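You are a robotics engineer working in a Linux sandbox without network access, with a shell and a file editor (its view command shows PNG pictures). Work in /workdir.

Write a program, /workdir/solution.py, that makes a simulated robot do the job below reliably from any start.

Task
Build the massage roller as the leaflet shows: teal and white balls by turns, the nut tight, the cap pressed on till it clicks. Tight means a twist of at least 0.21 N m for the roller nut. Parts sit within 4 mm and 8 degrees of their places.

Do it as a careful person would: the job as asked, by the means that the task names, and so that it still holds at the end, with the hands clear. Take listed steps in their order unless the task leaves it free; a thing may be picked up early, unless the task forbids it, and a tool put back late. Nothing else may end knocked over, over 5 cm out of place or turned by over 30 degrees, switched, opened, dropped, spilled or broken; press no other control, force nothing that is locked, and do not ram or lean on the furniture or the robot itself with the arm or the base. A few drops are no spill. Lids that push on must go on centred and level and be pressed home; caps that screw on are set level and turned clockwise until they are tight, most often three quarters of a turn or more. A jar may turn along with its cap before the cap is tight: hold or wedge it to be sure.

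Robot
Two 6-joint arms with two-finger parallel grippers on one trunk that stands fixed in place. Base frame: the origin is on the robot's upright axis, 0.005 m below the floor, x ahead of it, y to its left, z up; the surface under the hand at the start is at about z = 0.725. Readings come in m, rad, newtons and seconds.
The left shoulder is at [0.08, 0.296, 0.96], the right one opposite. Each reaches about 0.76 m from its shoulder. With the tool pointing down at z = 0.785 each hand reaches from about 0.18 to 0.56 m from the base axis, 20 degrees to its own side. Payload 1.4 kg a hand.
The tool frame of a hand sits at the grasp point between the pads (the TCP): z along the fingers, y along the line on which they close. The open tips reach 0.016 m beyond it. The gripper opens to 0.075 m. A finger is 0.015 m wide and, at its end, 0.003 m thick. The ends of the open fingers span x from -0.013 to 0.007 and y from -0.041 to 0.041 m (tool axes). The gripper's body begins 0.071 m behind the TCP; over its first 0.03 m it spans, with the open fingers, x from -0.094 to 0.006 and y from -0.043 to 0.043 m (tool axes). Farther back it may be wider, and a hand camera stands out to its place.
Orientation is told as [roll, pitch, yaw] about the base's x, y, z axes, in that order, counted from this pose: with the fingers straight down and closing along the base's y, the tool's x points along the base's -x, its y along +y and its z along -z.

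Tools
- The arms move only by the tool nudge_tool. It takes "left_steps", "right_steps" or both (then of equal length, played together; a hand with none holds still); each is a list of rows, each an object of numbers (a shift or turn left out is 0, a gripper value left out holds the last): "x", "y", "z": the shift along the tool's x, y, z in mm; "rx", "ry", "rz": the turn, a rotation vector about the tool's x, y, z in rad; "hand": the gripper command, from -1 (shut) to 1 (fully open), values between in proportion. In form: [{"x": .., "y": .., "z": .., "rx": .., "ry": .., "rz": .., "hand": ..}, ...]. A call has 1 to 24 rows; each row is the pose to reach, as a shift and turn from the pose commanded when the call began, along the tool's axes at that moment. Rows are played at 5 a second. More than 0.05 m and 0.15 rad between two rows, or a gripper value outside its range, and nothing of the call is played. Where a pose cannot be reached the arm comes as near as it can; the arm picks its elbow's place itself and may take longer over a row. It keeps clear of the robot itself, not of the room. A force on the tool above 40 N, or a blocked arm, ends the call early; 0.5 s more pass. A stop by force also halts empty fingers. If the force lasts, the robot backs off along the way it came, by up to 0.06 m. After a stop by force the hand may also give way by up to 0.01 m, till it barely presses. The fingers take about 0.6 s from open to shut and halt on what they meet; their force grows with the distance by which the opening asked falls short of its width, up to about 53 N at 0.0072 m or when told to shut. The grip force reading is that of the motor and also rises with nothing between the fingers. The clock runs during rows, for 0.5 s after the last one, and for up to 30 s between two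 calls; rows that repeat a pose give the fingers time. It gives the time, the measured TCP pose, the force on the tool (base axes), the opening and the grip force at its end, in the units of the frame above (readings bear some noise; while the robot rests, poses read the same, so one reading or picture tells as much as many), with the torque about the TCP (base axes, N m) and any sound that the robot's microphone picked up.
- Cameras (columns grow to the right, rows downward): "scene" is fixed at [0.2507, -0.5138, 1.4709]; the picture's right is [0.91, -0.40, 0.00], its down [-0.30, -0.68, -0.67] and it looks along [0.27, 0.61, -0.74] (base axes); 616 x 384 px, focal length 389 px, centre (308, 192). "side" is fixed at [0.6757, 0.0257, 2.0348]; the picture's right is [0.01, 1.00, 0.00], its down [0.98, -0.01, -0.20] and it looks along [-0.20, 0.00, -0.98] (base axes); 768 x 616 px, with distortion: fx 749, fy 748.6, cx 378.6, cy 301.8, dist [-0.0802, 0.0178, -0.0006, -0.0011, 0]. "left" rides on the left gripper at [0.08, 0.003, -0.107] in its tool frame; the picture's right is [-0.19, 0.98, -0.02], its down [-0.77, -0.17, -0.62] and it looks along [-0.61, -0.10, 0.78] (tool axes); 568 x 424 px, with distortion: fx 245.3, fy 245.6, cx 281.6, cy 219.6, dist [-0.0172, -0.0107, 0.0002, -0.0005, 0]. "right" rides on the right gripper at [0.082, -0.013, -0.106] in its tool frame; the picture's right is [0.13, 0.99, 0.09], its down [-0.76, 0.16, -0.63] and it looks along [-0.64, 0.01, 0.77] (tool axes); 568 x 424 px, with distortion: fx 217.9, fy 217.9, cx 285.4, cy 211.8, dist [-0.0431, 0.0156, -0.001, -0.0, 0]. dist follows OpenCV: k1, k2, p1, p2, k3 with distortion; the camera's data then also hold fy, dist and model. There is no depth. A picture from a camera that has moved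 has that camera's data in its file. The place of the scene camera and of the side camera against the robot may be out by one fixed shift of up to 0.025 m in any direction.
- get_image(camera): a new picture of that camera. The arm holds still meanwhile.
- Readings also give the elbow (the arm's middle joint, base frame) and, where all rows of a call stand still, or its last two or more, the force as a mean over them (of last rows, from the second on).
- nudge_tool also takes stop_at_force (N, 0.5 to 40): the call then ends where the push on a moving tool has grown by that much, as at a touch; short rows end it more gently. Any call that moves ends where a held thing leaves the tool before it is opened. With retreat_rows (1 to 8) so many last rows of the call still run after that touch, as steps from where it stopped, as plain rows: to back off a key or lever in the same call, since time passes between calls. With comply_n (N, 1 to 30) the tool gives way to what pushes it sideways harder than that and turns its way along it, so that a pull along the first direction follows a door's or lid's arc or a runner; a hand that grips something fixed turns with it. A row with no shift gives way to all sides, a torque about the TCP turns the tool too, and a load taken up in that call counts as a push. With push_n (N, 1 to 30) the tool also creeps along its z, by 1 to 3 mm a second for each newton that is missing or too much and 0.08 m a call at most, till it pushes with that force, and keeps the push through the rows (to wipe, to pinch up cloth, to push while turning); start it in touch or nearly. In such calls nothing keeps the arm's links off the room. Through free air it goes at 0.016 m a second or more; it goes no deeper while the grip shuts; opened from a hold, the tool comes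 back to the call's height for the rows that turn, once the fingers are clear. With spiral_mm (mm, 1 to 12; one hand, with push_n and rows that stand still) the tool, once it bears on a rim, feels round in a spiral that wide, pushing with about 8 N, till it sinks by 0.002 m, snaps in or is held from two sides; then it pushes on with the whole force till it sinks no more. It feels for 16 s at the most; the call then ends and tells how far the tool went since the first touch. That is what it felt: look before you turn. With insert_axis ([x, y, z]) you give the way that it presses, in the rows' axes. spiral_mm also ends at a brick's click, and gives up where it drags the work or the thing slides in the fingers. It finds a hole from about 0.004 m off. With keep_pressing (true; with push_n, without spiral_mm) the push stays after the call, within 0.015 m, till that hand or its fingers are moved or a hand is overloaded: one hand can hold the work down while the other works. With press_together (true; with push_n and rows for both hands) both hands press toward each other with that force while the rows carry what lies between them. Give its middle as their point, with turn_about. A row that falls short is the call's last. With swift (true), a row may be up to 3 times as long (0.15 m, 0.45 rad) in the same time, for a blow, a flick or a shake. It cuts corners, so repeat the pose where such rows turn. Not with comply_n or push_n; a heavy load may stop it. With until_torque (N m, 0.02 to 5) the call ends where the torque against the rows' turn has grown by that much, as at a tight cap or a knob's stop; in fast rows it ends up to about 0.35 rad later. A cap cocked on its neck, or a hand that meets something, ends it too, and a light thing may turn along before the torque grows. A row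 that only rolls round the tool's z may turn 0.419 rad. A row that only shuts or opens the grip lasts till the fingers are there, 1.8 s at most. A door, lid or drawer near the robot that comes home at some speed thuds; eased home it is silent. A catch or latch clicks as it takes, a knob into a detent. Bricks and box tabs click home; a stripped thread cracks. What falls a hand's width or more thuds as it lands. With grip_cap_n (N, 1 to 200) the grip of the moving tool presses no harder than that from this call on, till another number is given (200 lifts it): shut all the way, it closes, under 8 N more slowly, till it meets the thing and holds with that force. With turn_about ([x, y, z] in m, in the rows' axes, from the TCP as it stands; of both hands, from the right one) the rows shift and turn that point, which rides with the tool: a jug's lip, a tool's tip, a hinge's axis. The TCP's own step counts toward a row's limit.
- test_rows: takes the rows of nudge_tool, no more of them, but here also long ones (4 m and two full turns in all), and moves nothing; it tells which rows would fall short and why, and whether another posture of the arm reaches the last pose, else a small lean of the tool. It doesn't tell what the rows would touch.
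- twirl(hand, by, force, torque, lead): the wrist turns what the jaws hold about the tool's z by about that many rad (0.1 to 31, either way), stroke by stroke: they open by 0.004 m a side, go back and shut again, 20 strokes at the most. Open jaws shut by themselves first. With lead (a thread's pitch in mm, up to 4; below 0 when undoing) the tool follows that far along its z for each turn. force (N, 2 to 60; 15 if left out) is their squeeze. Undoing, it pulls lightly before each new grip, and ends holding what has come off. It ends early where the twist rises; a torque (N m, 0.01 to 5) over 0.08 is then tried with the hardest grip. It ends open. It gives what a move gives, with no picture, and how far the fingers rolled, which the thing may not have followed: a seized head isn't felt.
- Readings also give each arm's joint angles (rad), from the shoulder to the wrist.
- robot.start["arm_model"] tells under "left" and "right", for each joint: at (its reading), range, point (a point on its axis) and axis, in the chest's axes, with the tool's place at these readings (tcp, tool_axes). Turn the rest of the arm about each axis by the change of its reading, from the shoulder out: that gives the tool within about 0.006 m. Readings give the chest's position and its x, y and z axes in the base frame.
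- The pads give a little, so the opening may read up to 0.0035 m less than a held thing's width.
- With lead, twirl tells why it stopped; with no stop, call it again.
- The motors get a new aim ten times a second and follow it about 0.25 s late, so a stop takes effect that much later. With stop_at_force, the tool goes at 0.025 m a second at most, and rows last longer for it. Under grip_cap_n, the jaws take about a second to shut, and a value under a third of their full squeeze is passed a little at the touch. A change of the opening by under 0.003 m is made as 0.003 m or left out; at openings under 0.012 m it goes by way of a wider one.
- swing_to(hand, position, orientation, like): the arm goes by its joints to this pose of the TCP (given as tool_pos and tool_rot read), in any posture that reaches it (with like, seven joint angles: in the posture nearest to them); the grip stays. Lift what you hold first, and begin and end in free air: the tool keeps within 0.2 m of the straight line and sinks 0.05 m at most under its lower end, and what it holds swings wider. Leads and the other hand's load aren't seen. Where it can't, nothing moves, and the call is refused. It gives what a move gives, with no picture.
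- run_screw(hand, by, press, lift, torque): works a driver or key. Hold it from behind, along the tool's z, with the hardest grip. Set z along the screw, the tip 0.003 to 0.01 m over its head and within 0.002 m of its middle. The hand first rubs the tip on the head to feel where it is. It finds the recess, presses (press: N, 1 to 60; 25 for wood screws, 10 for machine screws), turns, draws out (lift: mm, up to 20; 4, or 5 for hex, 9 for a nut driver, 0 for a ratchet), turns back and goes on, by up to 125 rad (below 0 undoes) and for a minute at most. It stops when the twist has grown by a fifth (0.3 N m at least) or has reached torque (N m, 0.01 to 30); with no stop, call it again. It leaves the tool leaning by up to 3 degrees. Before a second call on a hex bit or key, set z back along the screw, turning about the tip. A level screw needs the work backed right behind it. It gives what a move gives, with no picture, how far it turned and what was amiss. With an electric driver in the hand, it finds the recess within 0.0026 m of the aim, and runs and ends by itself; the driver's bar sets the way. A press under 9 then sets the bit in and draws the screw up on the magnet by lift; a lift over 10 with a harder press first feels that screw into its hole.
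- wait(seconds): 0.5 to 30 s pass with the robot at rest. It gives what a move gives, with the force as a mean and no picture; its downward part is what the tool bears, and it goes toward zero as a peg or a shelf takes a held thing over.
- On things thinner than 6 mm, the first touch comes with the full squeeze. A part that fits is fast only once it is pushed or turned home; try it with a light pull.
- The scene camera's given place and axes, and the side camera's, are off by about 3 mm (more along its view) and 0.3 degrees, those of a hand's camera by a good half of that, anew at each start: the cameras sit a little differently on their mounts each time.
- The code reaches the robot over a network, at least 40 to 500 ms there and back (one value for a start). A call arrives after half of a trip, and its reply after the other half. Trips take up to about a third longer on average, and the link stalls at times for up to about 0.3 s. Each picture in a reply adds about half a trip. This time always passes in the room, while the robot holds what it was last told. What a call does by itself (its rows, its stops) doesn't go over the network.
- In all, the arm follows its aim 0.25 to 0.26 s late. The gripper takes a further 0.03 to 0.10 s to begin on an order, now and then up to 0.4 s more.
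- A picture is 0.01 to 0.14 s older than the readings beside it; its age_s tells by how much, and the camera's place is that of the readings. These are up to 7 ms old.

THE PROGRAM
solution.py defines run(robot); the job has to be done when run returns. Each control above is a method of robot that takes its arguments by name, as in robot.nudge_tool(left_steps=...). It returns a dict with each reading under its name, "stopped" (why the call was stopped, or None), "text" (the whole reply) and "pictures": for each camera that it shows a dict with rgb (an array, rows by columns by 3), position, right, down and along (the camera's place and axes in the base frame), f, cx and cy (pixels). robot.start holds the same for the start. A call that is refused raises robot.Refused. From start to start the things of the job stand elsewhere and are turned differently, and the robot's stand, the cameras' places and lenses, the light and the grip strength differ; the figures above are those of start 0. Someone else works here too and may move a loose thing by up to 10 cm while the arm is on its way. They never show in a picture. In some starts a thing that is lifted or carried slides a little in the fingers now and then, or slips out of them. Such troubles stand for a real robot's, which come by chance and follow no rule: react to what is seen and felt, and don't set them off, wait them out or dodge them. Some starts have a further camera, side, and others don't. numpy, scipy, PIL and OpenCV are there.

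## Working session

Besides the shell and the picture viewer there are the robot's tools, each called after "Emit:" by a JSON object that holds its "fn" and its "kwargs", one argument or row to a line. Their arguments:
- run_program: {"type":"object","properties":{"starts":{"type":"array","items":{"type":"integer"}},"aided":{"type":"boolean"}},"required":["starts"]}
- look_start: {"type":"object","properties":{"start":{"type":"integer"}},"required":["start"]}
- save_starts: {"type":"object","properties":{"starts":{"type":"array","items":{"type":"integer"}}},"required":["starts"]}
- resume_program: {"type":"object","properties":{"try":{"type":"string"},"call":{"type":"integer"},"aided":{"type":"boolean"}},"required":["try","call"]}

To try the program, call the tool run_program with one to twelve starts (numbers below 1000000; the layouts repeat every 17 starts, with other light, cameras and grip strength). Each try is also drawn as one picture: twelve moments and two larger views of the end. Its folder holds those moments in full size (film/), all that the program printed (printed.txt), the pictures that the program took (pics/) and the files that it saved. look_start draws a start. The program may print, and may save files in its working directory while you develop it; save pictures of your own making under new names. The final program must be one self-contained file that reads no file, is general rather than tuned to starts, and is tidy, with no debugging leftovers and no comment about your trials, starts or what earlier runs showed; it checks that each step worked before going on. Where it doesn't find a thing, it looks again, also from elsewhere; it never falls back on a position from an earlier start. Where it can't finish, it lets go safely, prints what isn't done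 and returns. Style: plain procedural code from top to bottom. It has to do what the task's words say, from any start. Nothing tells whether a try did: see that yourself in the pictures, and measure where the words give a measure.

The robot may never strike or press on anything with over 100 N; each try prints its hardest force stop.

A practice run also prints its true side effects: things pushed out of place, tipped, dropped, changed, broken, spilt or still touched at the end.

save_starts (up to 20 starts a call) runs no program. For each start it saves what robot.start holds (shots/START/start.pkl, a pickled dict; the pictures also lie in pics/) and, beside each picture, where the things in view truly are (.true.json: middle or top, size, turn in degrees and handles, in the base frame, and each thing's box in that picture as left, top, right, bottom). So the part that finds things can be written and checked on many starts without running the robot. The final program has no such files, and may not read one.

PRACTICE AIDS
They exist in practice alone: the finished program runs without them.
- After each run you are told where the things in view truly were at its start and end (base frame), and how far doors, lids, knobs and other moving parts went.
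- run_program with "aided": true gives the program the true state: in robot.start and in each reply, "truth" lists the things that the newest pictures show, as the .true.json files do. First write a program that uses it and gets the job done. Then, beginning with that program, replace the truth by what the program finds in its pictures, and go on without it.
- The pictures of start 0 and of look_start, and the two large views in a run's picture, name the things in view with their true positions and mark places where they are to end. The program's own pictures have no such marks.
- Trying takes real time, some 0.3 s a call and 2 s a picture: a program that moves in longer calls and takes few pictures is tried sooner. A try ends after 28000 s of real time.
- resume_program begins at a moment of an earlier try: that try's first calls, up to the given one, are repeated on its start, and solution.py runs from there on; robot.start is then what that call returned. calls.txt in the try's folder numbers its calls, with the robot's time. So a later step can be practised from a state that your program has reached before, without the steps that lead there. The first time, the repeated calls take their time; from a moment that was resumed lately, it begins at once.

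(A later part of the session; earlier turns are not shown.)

```bash
cd /workdir && cat src/40_arms.py src/45_look.py src/47_space.py src/50_motion.py
```

```text
# ---------------------------------------------------------------- where the hands truly are

# How far each of an arm's errors may go: its base and its camera (shift, turn), then for each
# joint the offset, the sag per N m and the play.
ERROR_SPREAD = np.r_[np.repeat([15, 0.01, 0.1], [3, 2, 1]), np.repeat([0.7, 0.002], 3),
                     np.repeat([0.05, 0.005, 0.002], 6)]
READING_SPREAD = np.repeat([0.1, 8e-4, 8e-4], [3, 3, 6])


def make_arm(robot, hand):
    start, side = robot.start, 1 if hand == "left" else -1
    model = start["arm_model"][hand]
    picture = start["pictures"].get(hand) or robot.get_image(camera=hand)["pictures"][hand]
    arm = {"robot": robot, "hand": hand, "side": side, "range": np.array(model["range"])[JOINTS].T,
           "shoulder": 1000 * np.array(start["chest position"]) + (60, 300 * side, 0),
           "axes": np.eye(3)[[2, 1, 1, 1, 0, 2]] * (-side, 1, -side),
           "mount": inverse(read_pose(start, hand)) @ make_view(picture)["read"],
           "base": pose(np.eye(3), -BOARD_LEVEL * UP),
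           "errors": np.zeros(30), "sightings": [], "offset": np.zeros(6),
           "aim": np.array(model["at"])[JOINTS], "held": None, "press": 0.0, "clicked": False,
           "drag": vec((0, 2, 5, 0, 0, 0), (0, -2, -5, 0, 0, 0)) / 1000}
    take_reading(arm, start)
    return arm


def take_reading(arm, reply):
    hand = arm["hand"]
    q = np.array(reply[hand + "_joint angles"])[JOINTS]
    T, axes, points = chain(arm, q)
    miss = np.r_[difference(T, read_pose(reply, hand)), np.zeros(6)]
    J = np.vstack([jacobian(axes, points, T[:3, 3]), np.eye(6)])
    arm["q"] = q + np.linalg.lstsq(J / READING_SPREAD[:, None], miss / READING_SPREAD, rcond=None)[0]
    arm["gap"], arm["reply"] = 1000 * reply[hand + "_finger_gap"], reply


def joint_loads(arm, q, strain):
    return np.array([np.ones(6), weight_torques(arm, q), np.tanh(strain / 0.003)])


def true_chain(arm, q, loads=None):
    """Tool pose, joint axes and joint points that truly go with these readings (board frame)."""
    loads = joint_loads(arm, q, np.zeros(6)) if loads is None else loads
    base = changed(arm["base"], arm["errors"][:6])
    T, axes, points = chain(arm, q + (arm["errors"][12:].reshape(3, 6) * loads).sum(0))
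    return base @ T, axes @ base[:3, :3].T, apply(base, points)


def tool_at(arm, q):
    return changed(true_chain(arm, q)[0], arm["offset"])


def tool_now(arm):
    return tool_at(arm, arm["q"])


def held_parts(cell):
    return [{"kind": arm["held"]["kind"], "T": tool_now(arm) @ arm["held"]["grip"]}
            for arm in cell["arms"] if arm["held"]]


def camera_mount(arm):
    return changed(arm["mount"], arm["errors"][6:12])


def calibrate(arm, view):
    """Adds a located picture to the arm's sightings and fits the arm's errors to them all."""
    q = arm["q"]
    spread = 4 * np.linalg.inv(view["certainty"]) + np.diag(np.repeat([0.4, 0.0012], 3) ** 2)
    others = [s for s in arm["sightings"] if norm(s[0] - q) > 0.12]
    latest = (q, joint_loads(arm, q, q - arm["aim"]), view["T"], np.linalg.inv(spread))
    arm["sightings"] = others[:8] + others[8:][-30:] + [latest]
    for _ in range(3 if len(others) < 6 else 1):
        H, g = np.diag(ERROR_SPREAD ** -2.0), -arm["errors"] / ERROR_SPREAD ** 2
        for q, loads, seen, weight in arm["sightings"]:
            tool, axes, points = true_chain(arm, q, loads)
            camera = tool @ camera_mount(arm)
            by_base = np.eye(6)
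            by_base[:3, 3:] = np.cross(np.eye(3), camera[:3, 3] - arm["base"][:3, 3]).T
            by_joint = jacobian(axes, points, camera[:3, 3])
            J = np.hstack([by_base, np.kron(np.eye(2), tool[:3, :3])] + [by_joint * load for load in loads])
            H, g = H + J.T @ weight @ J, g + J.T @ weight @ difference(camera, seen)
        arm["errors"] = arm["errors"] + np.linalg.solve(H, g)


def reach(arm, goal, spare=0.06):
    """The joint readings at which the tool truly has the goal pose; None if it is out of reach."""
    true = joints_for(arm, inverse(changed(arm["base"], arm["errors"][:6])) @ changed(goal, -arm["offset"]), spare)
    if true is None:
        return None
    q = true - arm["errors"][12:18]
    q = q - arm["errors"][18:24] * weight_torques(arm, q)
    return q if ((q > arm["range"][0] + spare) & (q < arm["range"][1] - spare)).all() else None


# ---------------------------------------------------------------- looking

def mask_arms(cell, view, T):
    """Marks the pixels that the arms cover for a camera at T."""
    cube = vec(*itertools.product((-1, 1), repeat=3))
    view["free"][:] = 1
    for arm in cell["arms"]:
        tool, points = tool_now(arm), true_chain(arm, arm["q"])[2]
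        own = view["camera"] == arm["hand"]
        tool = T @ inverse(camera_mount(arm)) if own else tool
        bodies = [apply(tool, corners) for corners in hand_corners(arm["gap"])]
        if not own:
            bodies.append(apply(tool @ arm["mount"], 18 * cube - 10 * UP))
            bodies += [np.vstack([a + 32 * cube, b + 32 * cube]) for a, b in zip(points[1:], points[2:])]
        for body in bodies:
            body = np.linspace(body[:, None], body, 4).reshape(-1, 3)
            body = body[unit(apply(inverse(T), body))[:, 2] > 0.3]
            if len(body) > 2:
                cv2.fillConvexPoly(view["free"], cv2.convexHull(np.int32(project(view, body, T).round())), 0)
    view["free"] = cv2.erode(view["free"], np.ones((5, 5)))


def take_picture(cell, camera):
    return dict(make_view(cell["robot"].get_image(camera=camera)["pictures"][camera]), camera=camera)


def locate(view, guess, new):
    """The view with the pose at which the board shows its camera; the guess is rough while the arm is new."""
    spots = bright_spots(view)
    if new:
        return best_of([track_board(view, spots, guess, (8, 8, 5, 3, 2))] + search_board(view, spots))
    near = track_board(view, spots, guess, (4, 3, 2), 0.2)
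    starts = [*circle(0, guess[:3, 2], 3, 4), *circle(0, guess[:3, 2], 10, 10)] if near["score"] < 130 else []
    fits = [near] + [track_board(view, spots, guess, (8, 8, 5, 3, 2), 0.2, start) for start in starts]
    for fit in fits:        # a calibrated arm tells well which way its camera looks
        fit["score"] -= min(norm(difference(guess, fit["T"])[3:] / 0.005) ** 2, 60)
    return best_of(fits)


def look(cell, arm):
    """A picture from a hand's camera with its true pose, which corrects where the hand is taken to be."""
    view, new = take_picture(cell, arm["hand"]), len(arm["sightings"]) < 5
    guess = tool_now(arm) @ camera_mount(arm)
    mask_arms(cell, view, guess)
    view = locate(view, guess, new)
    if view["score"] > (130 if new else 50):
        if not arm["sightings"]:
            board = view["read"] @ inverse(view["T"])
            arm["base"] = inverse(pose(rot(rotvec(board[:3, :3]) * UP), board[:3, 3]))
        calibrate(arm, view)
        arm["offset"] = np.zeros(6)
    elif new:
        return None
    guess, certainty = tool_now(arm) @ camera_mount(arm), view["certainty"] / 4 * (view["score"] > 30)
    trust = np.diag(np.repeat([1.2, 0.003], 3) ** -2.0)
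    view["T"] = changed(guess, np.linalg.solve(certainty + trust, certainty @ difference(guess, view["T"])))
    arm["offset"] = difference(true_chain(arm, arm["q"])[0], view["T"] @ inverse(camera_mount(arm)))
    return view


def look_from_above(cell):
    """A picture from the scene camera with its true pose; None if too little of the board shows."""
    view = take_picture(cell, "scene")
    guesses = [cell["scene"]] if "scene" in cell else [
        changed(arm["base"], arm["errors"][:6]) @ view["read"] for arm in cell["arms"]]
    mask_arms(cell, view, guesses[0])
    spots, reaches = bright_spots(view), (8, 5, 3, 2) if "scene" in cell else (12, 12, 8, 8, 5, 3, 2)
    view = best_of([track_board(view, spots, guess, reaches) for guess in guesses])
    if view["score"] < 250:
        return None
    cell["scene"] = view["T"]
    mask_arms(cell, view, view["T"])
    return view


# ---------------------------------------------------------------- keeping clear

FIXTURES = np.vstack([np.c_[PEGS - 3 * UP, np.full(len(PEGS), 4.5)], np.c_[SOCKETS - 7 * UP, np.full(4, 9.5)],
                      [(x, y, FOOT_TOP - 5, 5.5) for x in range(-50, 51, 10) for y in range(-50, 51, 10)
                       if np.hypot(x, y) > DRUM_RADIUS]])
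BODY_EDGE = (150, 945)      # x and z of the upper front edge of the robot's body, in the base frame
# Spheres round a hand, in tool axes: good enough for the other arm to keep away from.
HAND_BEADS = vec(*[(x, side * y, z, radius) for side in (-1, 1) for x, y, z, radius in (
    (0, 12, 0, 18), (0, 36, 0, 18), (-14, 30, -32, 32), (-18, 30, -72, 38), (-68, 22, -86, 36), (-44, 0, -125, 44))])


def link_beads(arm, q):
    """Spheres round an arm's links, the motor that stands out from its wrist, its camera and the camera's stalk."""
    T, axes, points = true_chain(arm, q)
    joints = np.c_[points[1:], (55, 52, 45, 44, 44)]
    motor = np.r_[points[4] + 60 * arm["side"] * axes[4], 36]
    stalk = np.linspace((*apply(T @ arm["mount"], -12 * UP), 21), (*apply(T, -100 * UP), 12), 6)
    links = [np.linspace(a, b, count) for a, b, count in zip(joints, joints[1:], (5, 8, 3, 2))]
    return np.vstack(links + [motor, stalk])


def arm_beads(arm, q):
    return np.vstack([link_beads(arm, q), np.c_[apply(true_chain(arm, q)[0], HAND_BEADS[:, :3]), HAND_BEADS[:, 3]]])


def everything_but(cell, part):
    return [other for other in cell["fitted"] + cell["loose"] if other is not part]


def obstacles(cell, arm, without=None, berth=30):
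    """Spheres round everything that this arm has to keep off; the other arm gets a wide berth."""
    other = arm["other"]
    return np.vstack([FIXTURES, arm_beads(other, other["q"]) + (0, 0, 0, berth)]
                     + [beads_at(part["kind"], part["T"]) for part in everything_but(cell, without)])


def hand_spacing(T, gap, spheres):
    """The least gap between a hand at T and these spheres."""
    p = apply(inverse(T), spheres[:, :3])
    near = norm(p - (-35, 0, -65)) < spheres[:, 3] + 135
    p, radii = p[near], spheres[near, 3]
    mirrored = np.c_[p[:, 0], np.abs(p[:, 1]) - gap / 2, p[:, 2]]
    return min(((points @ planes[:, :3].T + planes[:, 3]).max(1) - radii).min(initial=40)
               for points, bodies in ((mirrored, FINGER), (p, PALM)) for _, planes in bodies)


def elbow_room(points, radii):
    """How far spheres stay from the leaflet behind the board and, if they can, from the mat's sides."""
    x, y, z = points.T
    beside = np.max([MAT[2] + 25 - np.abs(y), z - 80, -50 - x], 0) - radii
    return np.minimum(BOARD[1] + 15 + z / 4 - x - radii, beside.clip(2)).min()


def body_room(arm, q):
    """How far the hand and its camera stay from the robot's body, beyond the berth that the robot keeps."""
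    T = forward(arm, q)
    points = apply(T, np.vstack([arm["mount"][:3, 3], HAND_BEADS[:, :3]]))
    return (norm((points[:, ::2] - BODY_EDGE).clip(0)) - np.r_[25, HAND_BEADS[:, 3]] - 28).min()


def clearance(arm, q, gap, spheres, held=None):
    """How far an arm, and what it carries, stays from everything; the fingertips may near the ground."""
    T, bodies = true_chain(arm, q)[0], link_beads(arm, q)
    if held:
        bodies = np.vstack([bodies, beads_at(held["kind"], T @ held["grip"])])
    corners = np.vstack(hand_corners(gap))
    bulk = np.vstack([bodies, np.pad(apply(T, corners[corners[:, 2] < -20]), ((0, 0), (0, 1)), constant_values=4)])
    return min(hand_spacing(T, gap, spheres), spacing(bodies, spheres), body_room(arm, q),
               (bulk[:, 2] - bulk[:, 3] - ground_level(bulk)).min(), elbow_room(bulk[:, :3], bulk[:, 3]))


# ---------------------------------------------------------------- moving

def hold_here(arm):
    """Makes the place where the arm has come to rest its aim."""
    hand, reply = arm["hand"], arm["reply"]
    arm["aim"], arm["press"] = arm["q"], 0.0
    T = forward(arm, arm["aim"])
    try:
        take_reading(arm, arm["robot"].swing_to(
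            hand=hand, position=(T[:3, 3] / 1000).tolist(), like=list(reply[hand + "_joint angles"]),
            orientation=Rotation.from_matrix(T[:3, :3] @ FINGERS_DOWN).as_euler("xyz").tolist()))
    except arm["robot"].Refused:
        pass


def send(arm, targets, gap=None, **options):
    """Plays joint aims as rows; False if the call was stopped or fell short."""
    aims = []
    for before, q in zip([arm["aim"]] + targets, targets):
        change = difference(forward(arm, before), forward(arm, q))
        aims += list(np.linspace(before, q, int(max(norm(change[:3]) / 46, norm(change[3:]) / 0.14)) + 2)[1:])
    for first in range(0, len(aims), 24):
        batch, origin = aims[first:first + 24], inverse(forward(arm, arm["aim"]))
        changes = [difference(np.eye(4), origin @ forward(arm, q)).tolist() for q in batch]
        rows = [dict(zip(("x", "y", "z", "rx", "ry", "rz"), change)) for change in changes]
        if gap is not None:
            rows[0]["hand"] = float(gap) / 37.5 - 1
        reply = arm["robot"].nudge_tool(**{arm["hand"] + "_steps": rows}, **options)
        take_reading(arm, reply)
        arm["aim"] = batch[-1]
        arm["clicked"] |= "snap" in reply["text"] or "click" in reply["text"]
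        if reply["stopped"] or "out of reach" in reply["text"]:
            take_reading(arm["other"], reply)
            hold_here(arm)
            hold_here(arm["other"])
            return False
    return True


def lead(arm, q, way):
    """How far each joint's aim has to run ahead to move it that way, against friction, load and press."""
    T, axes, points = chain(arm, q)
    weight = WEIGHTS.get(arm["held"]["kind"], 0.15) if arm["held"] else 0
    spot = apply(T, arm["held"]["grip"][:3, 3] if arm["held"] else FINGERTIPS)
    load = (weight - arm["press"]) * jacobian(axes, points, spot)[2]
    friction = FRICTION[0] + FRICTION[1] * np.abs(weight_torques(arm, q) - load / 1000)
    return way * (friction + np.where(way < 0, *arm["drag"])) + load / STIFFNESS


def follow(arm, path, rest=3, gap=None, free=True, **options):
    """Runs the joints along a path. From a path through free air, it learns their friction."""
    ways = np.clip(np.diff([arm["q"]] + path, axis=0) * len(path) / 0.001, -1, 1)
    aims = [q + lead(arm, q, way) for q, way in zip(path, ways)]
    lately = path[-1] - ([arm["q"]] + path)[-6:][0]
    arrived = send(arm, aims + aims[-1:] * rest, gap, **options)
    if arrived and free and rest >= 3:
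        for j in np.nonzero((lately * ways[-1] > 0.02) & (np.abs(ways[-1]) == 1))[0]:
            arm["drag"][int(ways[-1, j] > 0), j] += 0.3 * np.clip((path[-1] - arm["q"])[j] * ways[-1, j], -0.008, 0.008)
    return arrived


def eased(count):
    """Shares of a way that takes count full steps, with shorter steps at both ends."""
    steps = np.r_[0.5, np.ones(max(int(count), 0)), 0.5, 0.15]
    return np.cumsum(steps) / steps.sum()


def joint_path(arm, q0, q1):
    change = difference(forward(arm, q0), forward(arm, q1))
    count = max(norm(change[:3]) / 32, norm(change[3:]) / 0.11, np.abs(q1 - q0).max() / 0.14)
    return [q0 + share * (q1 - q0) for share in eased(count)]


def bent_path(start, end, bend, shares):
    return start + np.outer(shares, end - start) + np.outer(np.sin(np.pi * shares), bend)


def room_along(arm, path, gaps, spheres, enough):
    """How much more room a fine path leaves than it must, or any figure under enough if it leaves less.

    Near its ends it may be as narrow as it is there. On the way the fingers go from one gap to the other.
    """
    corners = np.array([apply(forward(arm, q), [(60, 0, 60), (90, 0, -110), (-90, 0, -90)]) for q in path[::10]])
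    strides = norm(np.diff(corners, axis=0)).max(1)
    gone = np.interp(range(len(path)), range(0, len(path), 10), np.r_[0, strides.cumsum()])
    first = clearance(arm, path[0], max(gaps), spheres, arm["held"])
    last = clearance(arm, path[-1], gaps[1], spheres, arm["held"])
    needed = np.minimum(first + 0.12 * gone, max(last, -1) + 0.12 * (gone[-1] - gone)).clip(None, 12) - 3
    spare, k = 15, 0
    while k < len(path) and spare >= enough:
        room = clearance(arm, path[k], max(gaps) if gone[k] < min(200, gone[-1] / 2) else gaps[1], spheres, arm["held"])
        spare = min(spare, (room - needed[k]) * np.interp(min(gone[k], gone[-1] - gone[k]), (0, 120), (5, 1)))
        k = max(k + 1, np.searchsorted(gone, gone[k] + np.clip(0.6 * room, 6, 24)))
    return spare


def travel(cell, arm, q, gap=None):
    """Takes an arm through free air to these joint angles, bending its path round what is in the way."""
    if q is None:
        return False
    spheres, start, random = obstacles(cell, arm, berth=12), arm["q"], np.random.default_rng(0)
    best, choice = -8, None
    for size in np.linspace(0, 0.7, 150):
        bend = size * random.normal((0, -0.5, 0, 0.3, 0, 0), (0.5, 0.8, 0.8, 0.6, 0.3, 0))
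        path = bent_path(start, q, bend, np.linspace(0, 1, 201))
        if ((path > arm["range"][0]) & (path < arm["range"][1]))[10:].all():
            enough = max(best + 10 * size, 0)
            spare = room_along(arm, path, (arm["gap"], arm["gap"] if gap is None else gap), spheres, enough)
            if spare > enough:
                best, choice = spare - 10 * size, bend
        if best + 10 * size > 13:
            break
    note('  travel', arm['hand'], round(best, 1), round(size, 2))
    if choice is None:
        return False
    middle, arm["offset"] = (start + q) / 2 + choice, np.zeros(6)
    shares = eased(2 * max(len(joint_path(arm, middle, end)) - 2.5 for end in (start, q)))
    return follow(arm, list(bent_path(start, q, choice, shares)), 4, gap)


def slide(arm, goal, step=12, **options):
    """Moves the tool to the goal on a straight line, by so many mm a row."""
    start = tool_now(arm)
    change = difference(start, goal)
    path = [reach(arm, changed(start, share * change), 0.01)
            for share in eased(max(norm(change[:3]), 150 * norm(change[3:])) / step)]
    return all(q is not None for q in path) and follow(arm, path, **options)


def nudge_joints(arm, change, rest=3, **options):
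    """Turns some joints by a little and lets the others rest in their friction."""
    way = np.sign(change)
    at_ease = arm["q"] + lead(arm, arm["q"], 0 * way)
    needed, strain = arm["q"] + lead(arm, arm["q"], way) - at_ease, arm["aim"] - at_ease
    aim = at_ease + np.where(strain * way > 0.8 * needed * way, strain, needed) * np.abs(way)
    return send(arm, [aim + share * change for share in [0.5] + [1] * (rest + 1)], **options)


def spot_slopes(arm, spot):
    """Where a spot that rides with the tool is, and how each joint shifts it."""
    place, (_, axes, points) = apply(tool_now(arm), spot), true_chain(arm, arm["q"])
    return place, jacobian(axes, points, place)[:3]


def trim(arm, spot, target, tolerance, on_arc=False):
    """Brings a spot that rides with the tool over the target, by the wrist, which moves most finely.

    With on_arc it ends where lowering the shoulder alone will take it to the target.
    """
    for _ in range(5):
        place, J = spot_slopes(arm, spot)
        down = J[:, 1] / J[2, 1] if on_arc else UP
        level = (np.eye(3) - np.outer(down, UP))[:2]
        miss, wrist = level @ (target - place), level @ J[:, 3:5]
        note('  trim', miss, (arm['aim'] - arm['q']) * 1e3)
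        if norm(miss) < tolerance:
            return True
        change = np.linalg.lstsq(wrist, miss, rcond=0.1)[0]
        change *= np.abs(change) * norm(wrist.T) > 0.5 * tolerance
        if not nudge_joints(arm, np.r_[0, 0, 0, change.clip(-0.04, 0.04), 0]):
            break
    return False


def set_gap(arm, gap):
    """Opens or shuts the fingers with the arm at ease."""
    return nudge_joints(arm, np.zeros(6), 1, gap=gap)


def lift(arm, by):
    """Raises the tool by so much, or as far as it goes."""
    for height in np.linspace(by, 5, 10):
        goal = shifted(tool_now(arm), height * UP)
        if reach(arm, goal, 0.015) is not None:
            return slide(arm, goal)
    return False


def push_of(arm):
    """Roughly how hard the shoulder presses the tool down, beyond its friction, in N."""
    strain = arm["aim"] - arm["q"] - lead(arm, arm["q"], np.ones(6))
    return strain[1] * STIFFNESS[1] / -spot_slopes(arm, 0 * UP)[1][2, 1]


def sink(arm, spot, level, force):
    """Lowers a spot to this level by the shoulder, the other joints giving way; False if it bears on something."""
    for _ in range(20):
        place, J = spot_slopes(arm, spot)
        note('  sink', place, round(push_of(arm), 1), ((arm['aim'] - arm['q']) * 1e3).round())
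        if place[2] < level + 0.7:
            return True
        step = np.clip(place[2] - level, 2.5, 5)
        if push_of(arm) > force or not nudge_joints(arm, vec(0, -step / J[2, 1], 0, 0, 0, 0), 1):
            break
    return False


def feel_round(arm, spot, smallest, largest):
    """Circles a spot that bears on a rim ever more widely, by the wrist, so that it can drop in."""
    angles = np.arange(1, 17) * np.pi / 4
    sways = np.linspace(smallest, largest, 16)[:, None] * np.c_[np.cos(angles), np.sin(angles)]
    turns = np.pad(sways @ np.linalg.pinv(spot_slopes(arm, spot)[1][:2, 3:5], 0.2).T, ((0, 0), (3, 1)))
    ways = np.sign(np.diff(turns, axis=0, prepend=0))
    return send(arm, list(arm["aim"] + turns + ways * FRICTION[0]) + [arm["aim"]] * 2)


def press(arm, force):
    """Makes the arm bear straight down with this force from now on, by what it holds or by its fingertips."""
    before = lead(arm, arm["q"], np.zeros(6))
    rows, arm["press"] = int(abs(force - arm["press"]) / 3) + 2, force
    aim = arm["aim"] + lead(arm, arm["q"], np.zeros(6)) - before
    return send(arm, list(np.linspace(arm["aim"], aim, rows)[1:]) + [aim])
```

```bash
cd /workdir && cat src/60_survey.py src/65_plan.py
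```

```text
# ---------------------------------------------------------------- the survey

# Poses of the left hand, mirrored for the right: x and y in the base frame, height, yaw, pitch.
HOME = (280, 400, 200, -0.5, 0.0)
FIRST_LOOKS = [(370, 200, 240, -0.4, 0.0), (340, 140, 250, 0.0, 0.0), (400, 260, 240, -0.7, 0.1),
               (400, 130, 230, -0.5, 0.1), (320, 240, 230, 0.3, 0.2), (310, 150, 230, -0.8, 0.2)]
SURVEY = [(400, 270, 200, -0.9, 0.1), (450, 170, 210, 0.0, 0.2), (350, 130, 190, 0.6, 0.0),
          (270, 60, 190, -0.2, 0.0), (280, 290, 160, 0.0, 0.0), (380, 330, 150, -0.6, 0.45)]


def posture(arm, place):
    x, y, height, yaw, pitch = place
    goal = arm["base"] @ pose(tilted(arm["side"] * yaw, pitch), (x, arm["side"] * y, 0))
    goal[2, 3] = height
    return reach(arm, goal, 0.04)


def visit(arm, place):
    """Takes an empty hand that is above all parts to one of these poses."""
    q = posture(arm, place)
    return q is not None and follow(arm, joint_path(arm, arm["q"], q), 4, 1)


def find_board(cell):
    for arm in sorted(cell["arms"], key=lambda arm: abs(tool_now(arm)[1, 3])):
        visit(arm, FIRST_LOOKS[0])
    for arm in cell["arms"]:
        for place in FIRST_LOOKS:
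            visit(arm, place)
            if look(cell, arm):
                break
    return all(arm["sightings"] for arm in cell["arms"])


def park(cell):
    """Takes both hands out to their own sides, the one farther from the roller first."""
    for arm in sorted(cell["arms"], key=lambda arm: -norm(tool_now(arm)[:2, 3])):
        q = posture(arm, HOME)
        if q is not None and norm(q - arm["q"]) > 0.1 and travel(cell, arm, q):
            hold_here(arm)


def survey(cell):
    """Looks the board over, each time from other places, and notes where the base and the loose parts are."""
    views, random = [], np.random.default_rng(cell["surveys"])
    for arm in cell["arms"]:
        park(cell)
        for place in SURVEY:
            q = posture(arm, place + min(cell["surveys"], 1) * random.uniform(-1, 1, 5) * (35, 35, 10, 0.3, 0.1))
            if q is not None and clearance(arm, q, 1, obstacles(cell, arm)) > 1 and travel(cell, arm, q, 1):
                views.append(look(cell, arm))
    park(cell)
    cell["surveys"] += 1
    views = [view for view in views + [look_from_above(cell)] if view]
    if views:
        layers = {z: edge_map(views, z) for z in MAP_LEVELS}
        cell.setdefault("first views", views)
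        cell.setdefault("first layers", layers)
        found = find_base(cell, views, likely_poses(layers, "base")[:6])
        cell["loose"] = find_parts(cell, views, layers) if found else []
    note('SURVEY', len(views), len(cell['loose']), [(p['kind'][:2], *p['T'][:3, 3].round().astype(int).tolist(), round(p['T'][2, 2], 1), round(p['rank'], 2)) for p in cell['loose']])
    return views


# ---------------------------------------------------------------- choosing a hand and a grip

# Where along its axis a part is gripped, how wide it is there, and the hand's best pitch against it.
GRIPS = {"rod": (43, 8, 1.05), "teal ball": (0, 30.4, 0.45), "white ball": (0, 30.4, 0.45), "disc": (0, 23.6, 0.4),
         "washer": (0, 21.2, 0.3), "nut": (0, 29.5, 0.4), "cap": (0, 17, 0.4)}
SPARE_GAP = 15          # by how much the fingers open wider than what they go round
HEADINGS = np.arange(-np.pi, np.pi, np.pi / 20)
DISTANCES = (215, 240, 265, 290, 320, 360, 400, 440)    # from which the other hand may watch


def bottom(kind):
    return SHAPES[kind]["solids"][0][1]


def grip_pose(part, R, height=0):
    """The tool pose with axes R that has this spot of the part's axis as deep in the fingers as the ground allows."""
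    width, spot = GRIPS[part["kind"]][1], apply(part["T"], height * UP)
    tips = vec(*itertools.product((-3, 7), np.outer((-0.5, 0.5), (width, width + SPARE_GAP + 6)).ravel(), [15.5]))
    floor = spot[2] - 6.2 if part["kind"] == "disc" else TABLE_Z if part["kind"] == "rod" else MAT_Z + 0.5
    for depth in np.arange(3, 17.1, 0.5):
        T = pose(R, spot - R @ (depth / 4 - 1.5, 0, depth))
        ends = apply(T, tips)
        if (ends[:, 2] > np.maximum(ground_level(ends), floor) + (16 - depth) / 4).all():
            return T
    return None


def holds_on(part, anywhere):
    """Where the fingers may close on a part: its pose, the spot along its axis and how far it swings as they do.

    A fallen rod may be met askew, as it then swings into line by itself.
    """
    kind, axis, place = part["kind"], part["T"][:3, 2], part["T"][:3, 3]
    if kind == "disc" or axis[2] > 0.95:
        return [(part["T"], GRIPS[kind][0], 0)]
    ends = [axis, -axis] if kind not in ("nut", "cap") and axis[2] < 0.7 else [axis]
    poses = [pose(leaning(np.arctan2(y, x), np.arccos(np.clip(z, -1, 1))), place) for x, y, z in ends]
    if kind != "rod":
        return [(T, 0, 0) for T in poses]
    return itertools.product(poses, np.linspace(GRIPS[kind][0], 5, 5 if anywhere else 1), np.linspace(-0.9, 0.9, 9))


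def unease(arm, q, room):
    """What speaks against a posture: little room round it, a stretched elbow, joints near their ends."""
    spare = np.minimum(q - arm["range"][0], arm["range"][1] - q)
    return (7 / (room + 1)) ** 2 + ((0.12 / spare) ** 2).sum() + (q[4] - np.pi / 2) ** 2 + 8 * max(q[2] - 2.2, 0) ** 2


def cheapest(ways):
    return min(filter(None, ways), key=lambda way: way["cost"], default=None)


def misgivings(cell, tool):
    """What speaks against a tool pose for being like those with which a mishap began."""
    changes = [difference(failed, tool) for failed in cell["failed"]]
    return sum(1 + 4 * np.exp(-(norm(change[3:]) / 0.4) ** 2) for change in changes if norm(change[:3]) < 25)


def ways_to_take(cell, arm, part, pitches, anywhere=False):
    """The ways in which a hand can take a loose part, by its pitch against the part's axis.

    A fallen rod may lie where the fingers can open but little, and brush past what is next to it.
    """
    kind, spheres, width = part["kind"], obstacles(cell, arm, part), GRIPS[part["kind"]][1]
    fallen = kind == "rod" and part["T"][2, 2] < 0.7
    ways, yaws, spare = [], (0, np.pi) if fallen else HEADINGS, 0.025 if fallen else 0.06
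    squeezes = [(SPARE_GAP, 0, 0), (6, 0, 4), (5, 3, 25)][:3 if fallen else 1]     # opening to spare, overlap, cost
    for (T, height, swing), pitch, yaw in itertools.product(holds_on(part, anywhere), pitches, yaws):
        axes, spot = rot(swing * UP) @ T[:3, :3], apply(T, height * UP)
        R, swung = axes @ tilted(yaw, pitch), pose(axes, spot - height * axes[:, 2])
        if R[2, 2] > -0.15 or reach(arm, pose(R, spot - 10 * R[:, 2]), 0) is None:
            continue
        tool = grip_pose(dict(part, T=T), R, height)
        q = None if tool is None else reach(arm, tool, spare)
        if q is None or reach(arm, shifted(tool, 50 * UP), spare) is None:
            continue
        options = []
        for opening, overlap, cost in squeezes:
            gap, cores = width + opening + 35 * swing ** 2, spheres - (0, 0, 0, overlap)
            closing = [hand_spacing(tool, less, cores) + 2 for less in (width, 0.6 * gap)]
            room = min(clearance(arm, q, gap, cores), *closing)
            options += [(cost + unease(arm, q, room), gap)] * int(room > 0.5)
        if options:
            cost, gap = min(options)
            sweep = np.vstack([beads_at(kind, changed(T, share * difference(T, swung))) for share in (0.3, 0.65, 1)])
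            cost += (spot - tool[:3, 3]) @ R[:, 2] / 8 + misgivings(cell, tool)
            ways.append({"arm": arm, "part": part, "pitch": pitch, "yaw": yaw, "tool": tool, "gap": gap, "T": T,
                         "grip": inverse(tool) @ swung,
                         "cost": cost + abs(swing) * (8 if spacing(sweep, spheres) > 0 else 50)})
    return ways


def ways_to_fit(cell, arm, seat, pitch, spheres):
    """The headings at which a hand of this pitch can fit a part, and how low it can follow it."""
    height, width, best_pitch = GRIPS[seat["kind"]]
    resting = {"kind": seat["kind"], "T": resting_pose(seat["kind"], np.eye(3))}
    gripping = grip_pose(resting, tilted(0, pitch), height)
    entry = seat["mouth"] - bottom(seat["kind"]) - seat["place"][2]
    ways = []
    for yaw in [] if gripping is None else HEADINGS:
        tool = cell["fitted"][0]["T"] @ pose(rot(yaw * UP), seat["place"]) @ inverse(resting["T"]) @ gripping
        q = reach(arm, shifted(tool, (entry + 25) * UP))
        if q is None:
            continue
        options = []
        for drop in np.arange(0, entry - 9, 6) if "ball" in seat["kind"] else [5]:
            low = reach(arm, shifted(tool, drop * UP))
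            if low is not None and hand_spacing(shifted(tool, drop * UP), width, spheres) > 1:
                room = clearance(arm, low, width + 5, spheres)
                options += [(unease(arm, q, room / 1.5) + drop / 40, drop)] * int(room > 1.5)
        if options:
            cost, drop = min(options)
            ways.append({"seat": seat, "heading": yaw, "drop": drop, "cost": cost + 6 * (pitch - best_pitch) ** 2})
    return ways


def plan(cell, seats):
    """The best way to take a loose part straight to one of these seats, or None."""
    plans = []
    for arm in cell["arms"]:
        arm["offset"], spheres, fits = np.zeros(6), obstacles(cell, arm), {}
        for part in cell["loose"]:
            fitting = [k for k, seat in enumerate(seats) if seat["kind"] == part["kind"]]
            steepest = 1.0 if part["T"][2, 2] > 0.95 and part["kind"] != "rod" else 1.5
            for take in ways_to_take(cell, arm, part, np.arange(0.15, steepest, 0.15)) if fitting else []:
                for k in fitting:
                    if (k, take["pitch"]) not in fits:
                        fits[k, take["pitch"]] = ways_to_fit(cell, arm, seats[k], take["pitch"], spheres)
                    plans += [{**take, **fit, "cost": take["cost"] + fit["cost"]} for fit in fits[k, take["pitch"]]
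                              if part["kind"] != "disc" or abs(wrap(fit["heading"] - take["yaw"], np.pi / 2)) < 0.01]
    return cheapest(plans)


def way_to_set_down(arm, kind, grip, spheres, random):
    """A free spot, picked at random, where a part in this grip can be set down upright or on its side.

    A rod may be laid down at a slant, from which it settles.
    """
    spot, pitch = random.uniform((-145, -225, 0), (40, 225, 0)), np.arctan2(-grip[0, 2], -grip[2, 2])
    upright = 0 < pitch < 1.45 if kind == "rod" else abs(pitch) < 1.1
    heading = np.arctan2(*(spot - apply(arm["base"], arm["shoulder"]))[1::-1]) + random.normal()
    lean = pitch if upright else pitch - np.sign(pitch) * np.pi / 2
    slant = random.uniform(-0.3, 0.15) if kind == "rod" and not upright else 0
    T, settled = (shifted(resting_pose(kind, tilted(heading, lean + more) @ grip[:3, :3]), spot) for more in (slant, 0))
    tool = T @ inverse(grip)
    q = reach(arm, tool)
    if q is None or reach(arm, shifted(tool, 40 * UP)) is None or spacing(beads_at(kind, T), spheres) < 9:
        return None
    room = clearance(arm, q, GRIPS[kind][1] + SPARE_GAP, spheres)
    if room < 1.5 or apply(tool, FINGER[0][0])[:, 2].min() < -3:
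        return None
    may_roll = 0 if upright else 3 + 20 * abs(slant) + 100 / (spot[0] - BOARD[0])
    return {"rest": T, "settled": settled, "cost": unease(arm, q, room) + may_roll}


def needed_for(cell, seats):
    return [part for part in cell["loose"] if any(seat["kind"] == part["kind"] for seat in seats)]


def plan_relay(cell, seats):
    """A way to set a part down elsewhere, or turned over, so that it can be taken to its seat from there."""
    random, plans, tried = np.random.default_rng(cell["surveys"]), [], 0
    takes = [take for arm in cell["arms"] for part in needed_for(cell, seats)
             for take in ways_to_take(cell, arm, part, np.arange(-3.0, 3.2, 0.05), anywhere=True)]
    for take in random.choice(takes, 3000) if takes else []:
        arm, part = take["arm"], take["part"]
        put = way_to_set_down(arm, part["kind"], take["grip"], obstacles(cell, arm, part), random)
        if put:
            onward = plan(dict(cell, fitted=everything_but(cell, part), loose=[dict(part, T=put["settled"])]), seats)
            plans += [{**take, **put, "cost": take["cost"] + put["cost"] + onward["cost"]}] if onward else []
            tried += 1
        if len(plans) == 25 or tried == 120:
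            break
    return cheapest(plans)


def plan_strokes(cell, nut):
    """The hand, its pitch and the headings between which it can turn the nut farthest in one stroke."""
    options = []
    for arm, pitch in itertools.product(cell["arms"], (0.3, 0.45, 0.6, 0.75, 0.9, 1.05)):
        spheres, costs = obstacles(cell, arm, nut), []
        for heading in HEADINGS:
            tool = grip_pose(nut, tilted(heading, pitch))
            q = reach(arm, tool)
            free = q is not None and reach(arm, shifted(tool, 15 * UP)) is not None
            room = clearance(arm, q, GRIPS["nut"][1] + SPARE_GAP, spheres) if free else 0
            costs.append(unease(arm, q, room + 5) if room > 1.5 else np.inf)
        for first, count in itertools.product(range(len(HEADINGS) - 15), (5, 10, 15)):
            cost = max(costs[first:first + count + 1]) + 45 / count + 2 * pitch
            options.append((cost, {"arm": arm, "pitch": pitch, "from": HEADINGS[first + count], "to": HEADINGS[first]}))
    cost, strokes = min(options, key=lambda option: option[0])
    return strokes if cost < np.inf else None


def watch_posture(cell, arm, target, sweep=()):
    """Joint angles from which this arm sees the target from another side than the working hand does.

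    It keeps clear of the other arm as that rises, sinks and goes through the postures in sweep.
    """
    worker = arm["other"]
    spheres = np.vstack([obstacles(cell, arm)] + [arm_beads(worker, worker["q"]) + (0, 0, z, 30) for z in (-60, 30)]
                        + [arm_beads(worker, q) + (0, 0, -30, 40) for q in sweep])
    own_ray = target - (tool_now(worker) @ worker["mount"])[:3, 3]
    small = [part["T"][:3, 3] for part in held_parts(cell) if part["kind"] == "cap"]    # one finger can hide it
    ring = circle(target + 3 * UP, UP, 7, 8)
    options = []
    for yaw, dip, pitch, far in itertools.product(HEADINGS, (0.55, 0.75), (0.2, 0.45, 0.7), DISTANCES):
        R = tilted(yaw, pitch)
        eye = target - far * rot(yaw * UP) @ (np.cos(dip), 0, -np.sin(dip))
        square = abs(np.sin(yaw - np.arctan2(own_ray[1], own_ray[0])))
        q = reach(arm, pose(R, eye - R @ arm["mount"][:3, 3])) if square > 0.5 and 0.9 < dip + pitch < 1.3 else None
        room = -1 if q is None else clearance(arm, q, 75, spheres)
        if room > 14:
            hidden = np.any([hides(SHAPES[part["kind"]], part["T"], ring, eye, 1) for part in cell["fitted"]], 0).mean()
            for spot in [spot for centre in small for spot in circle(centre, unit(eye - target), 7, 6)]:
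                ray = np.c_[np.linspace(spot, spot + 40 * unit(eye - target), 20), np.ones(20)]
                hidden += 0.5 * (hand_spacing(tool_now(worker), worker["gap"], ray) < 0)
            options.append((unease(arm, q, room - 10) + (far / 150 / square) ** 2 + 12 * hidden, q))
    return min(options, key=lambda option: option[0], default=(0, None))[1]
```

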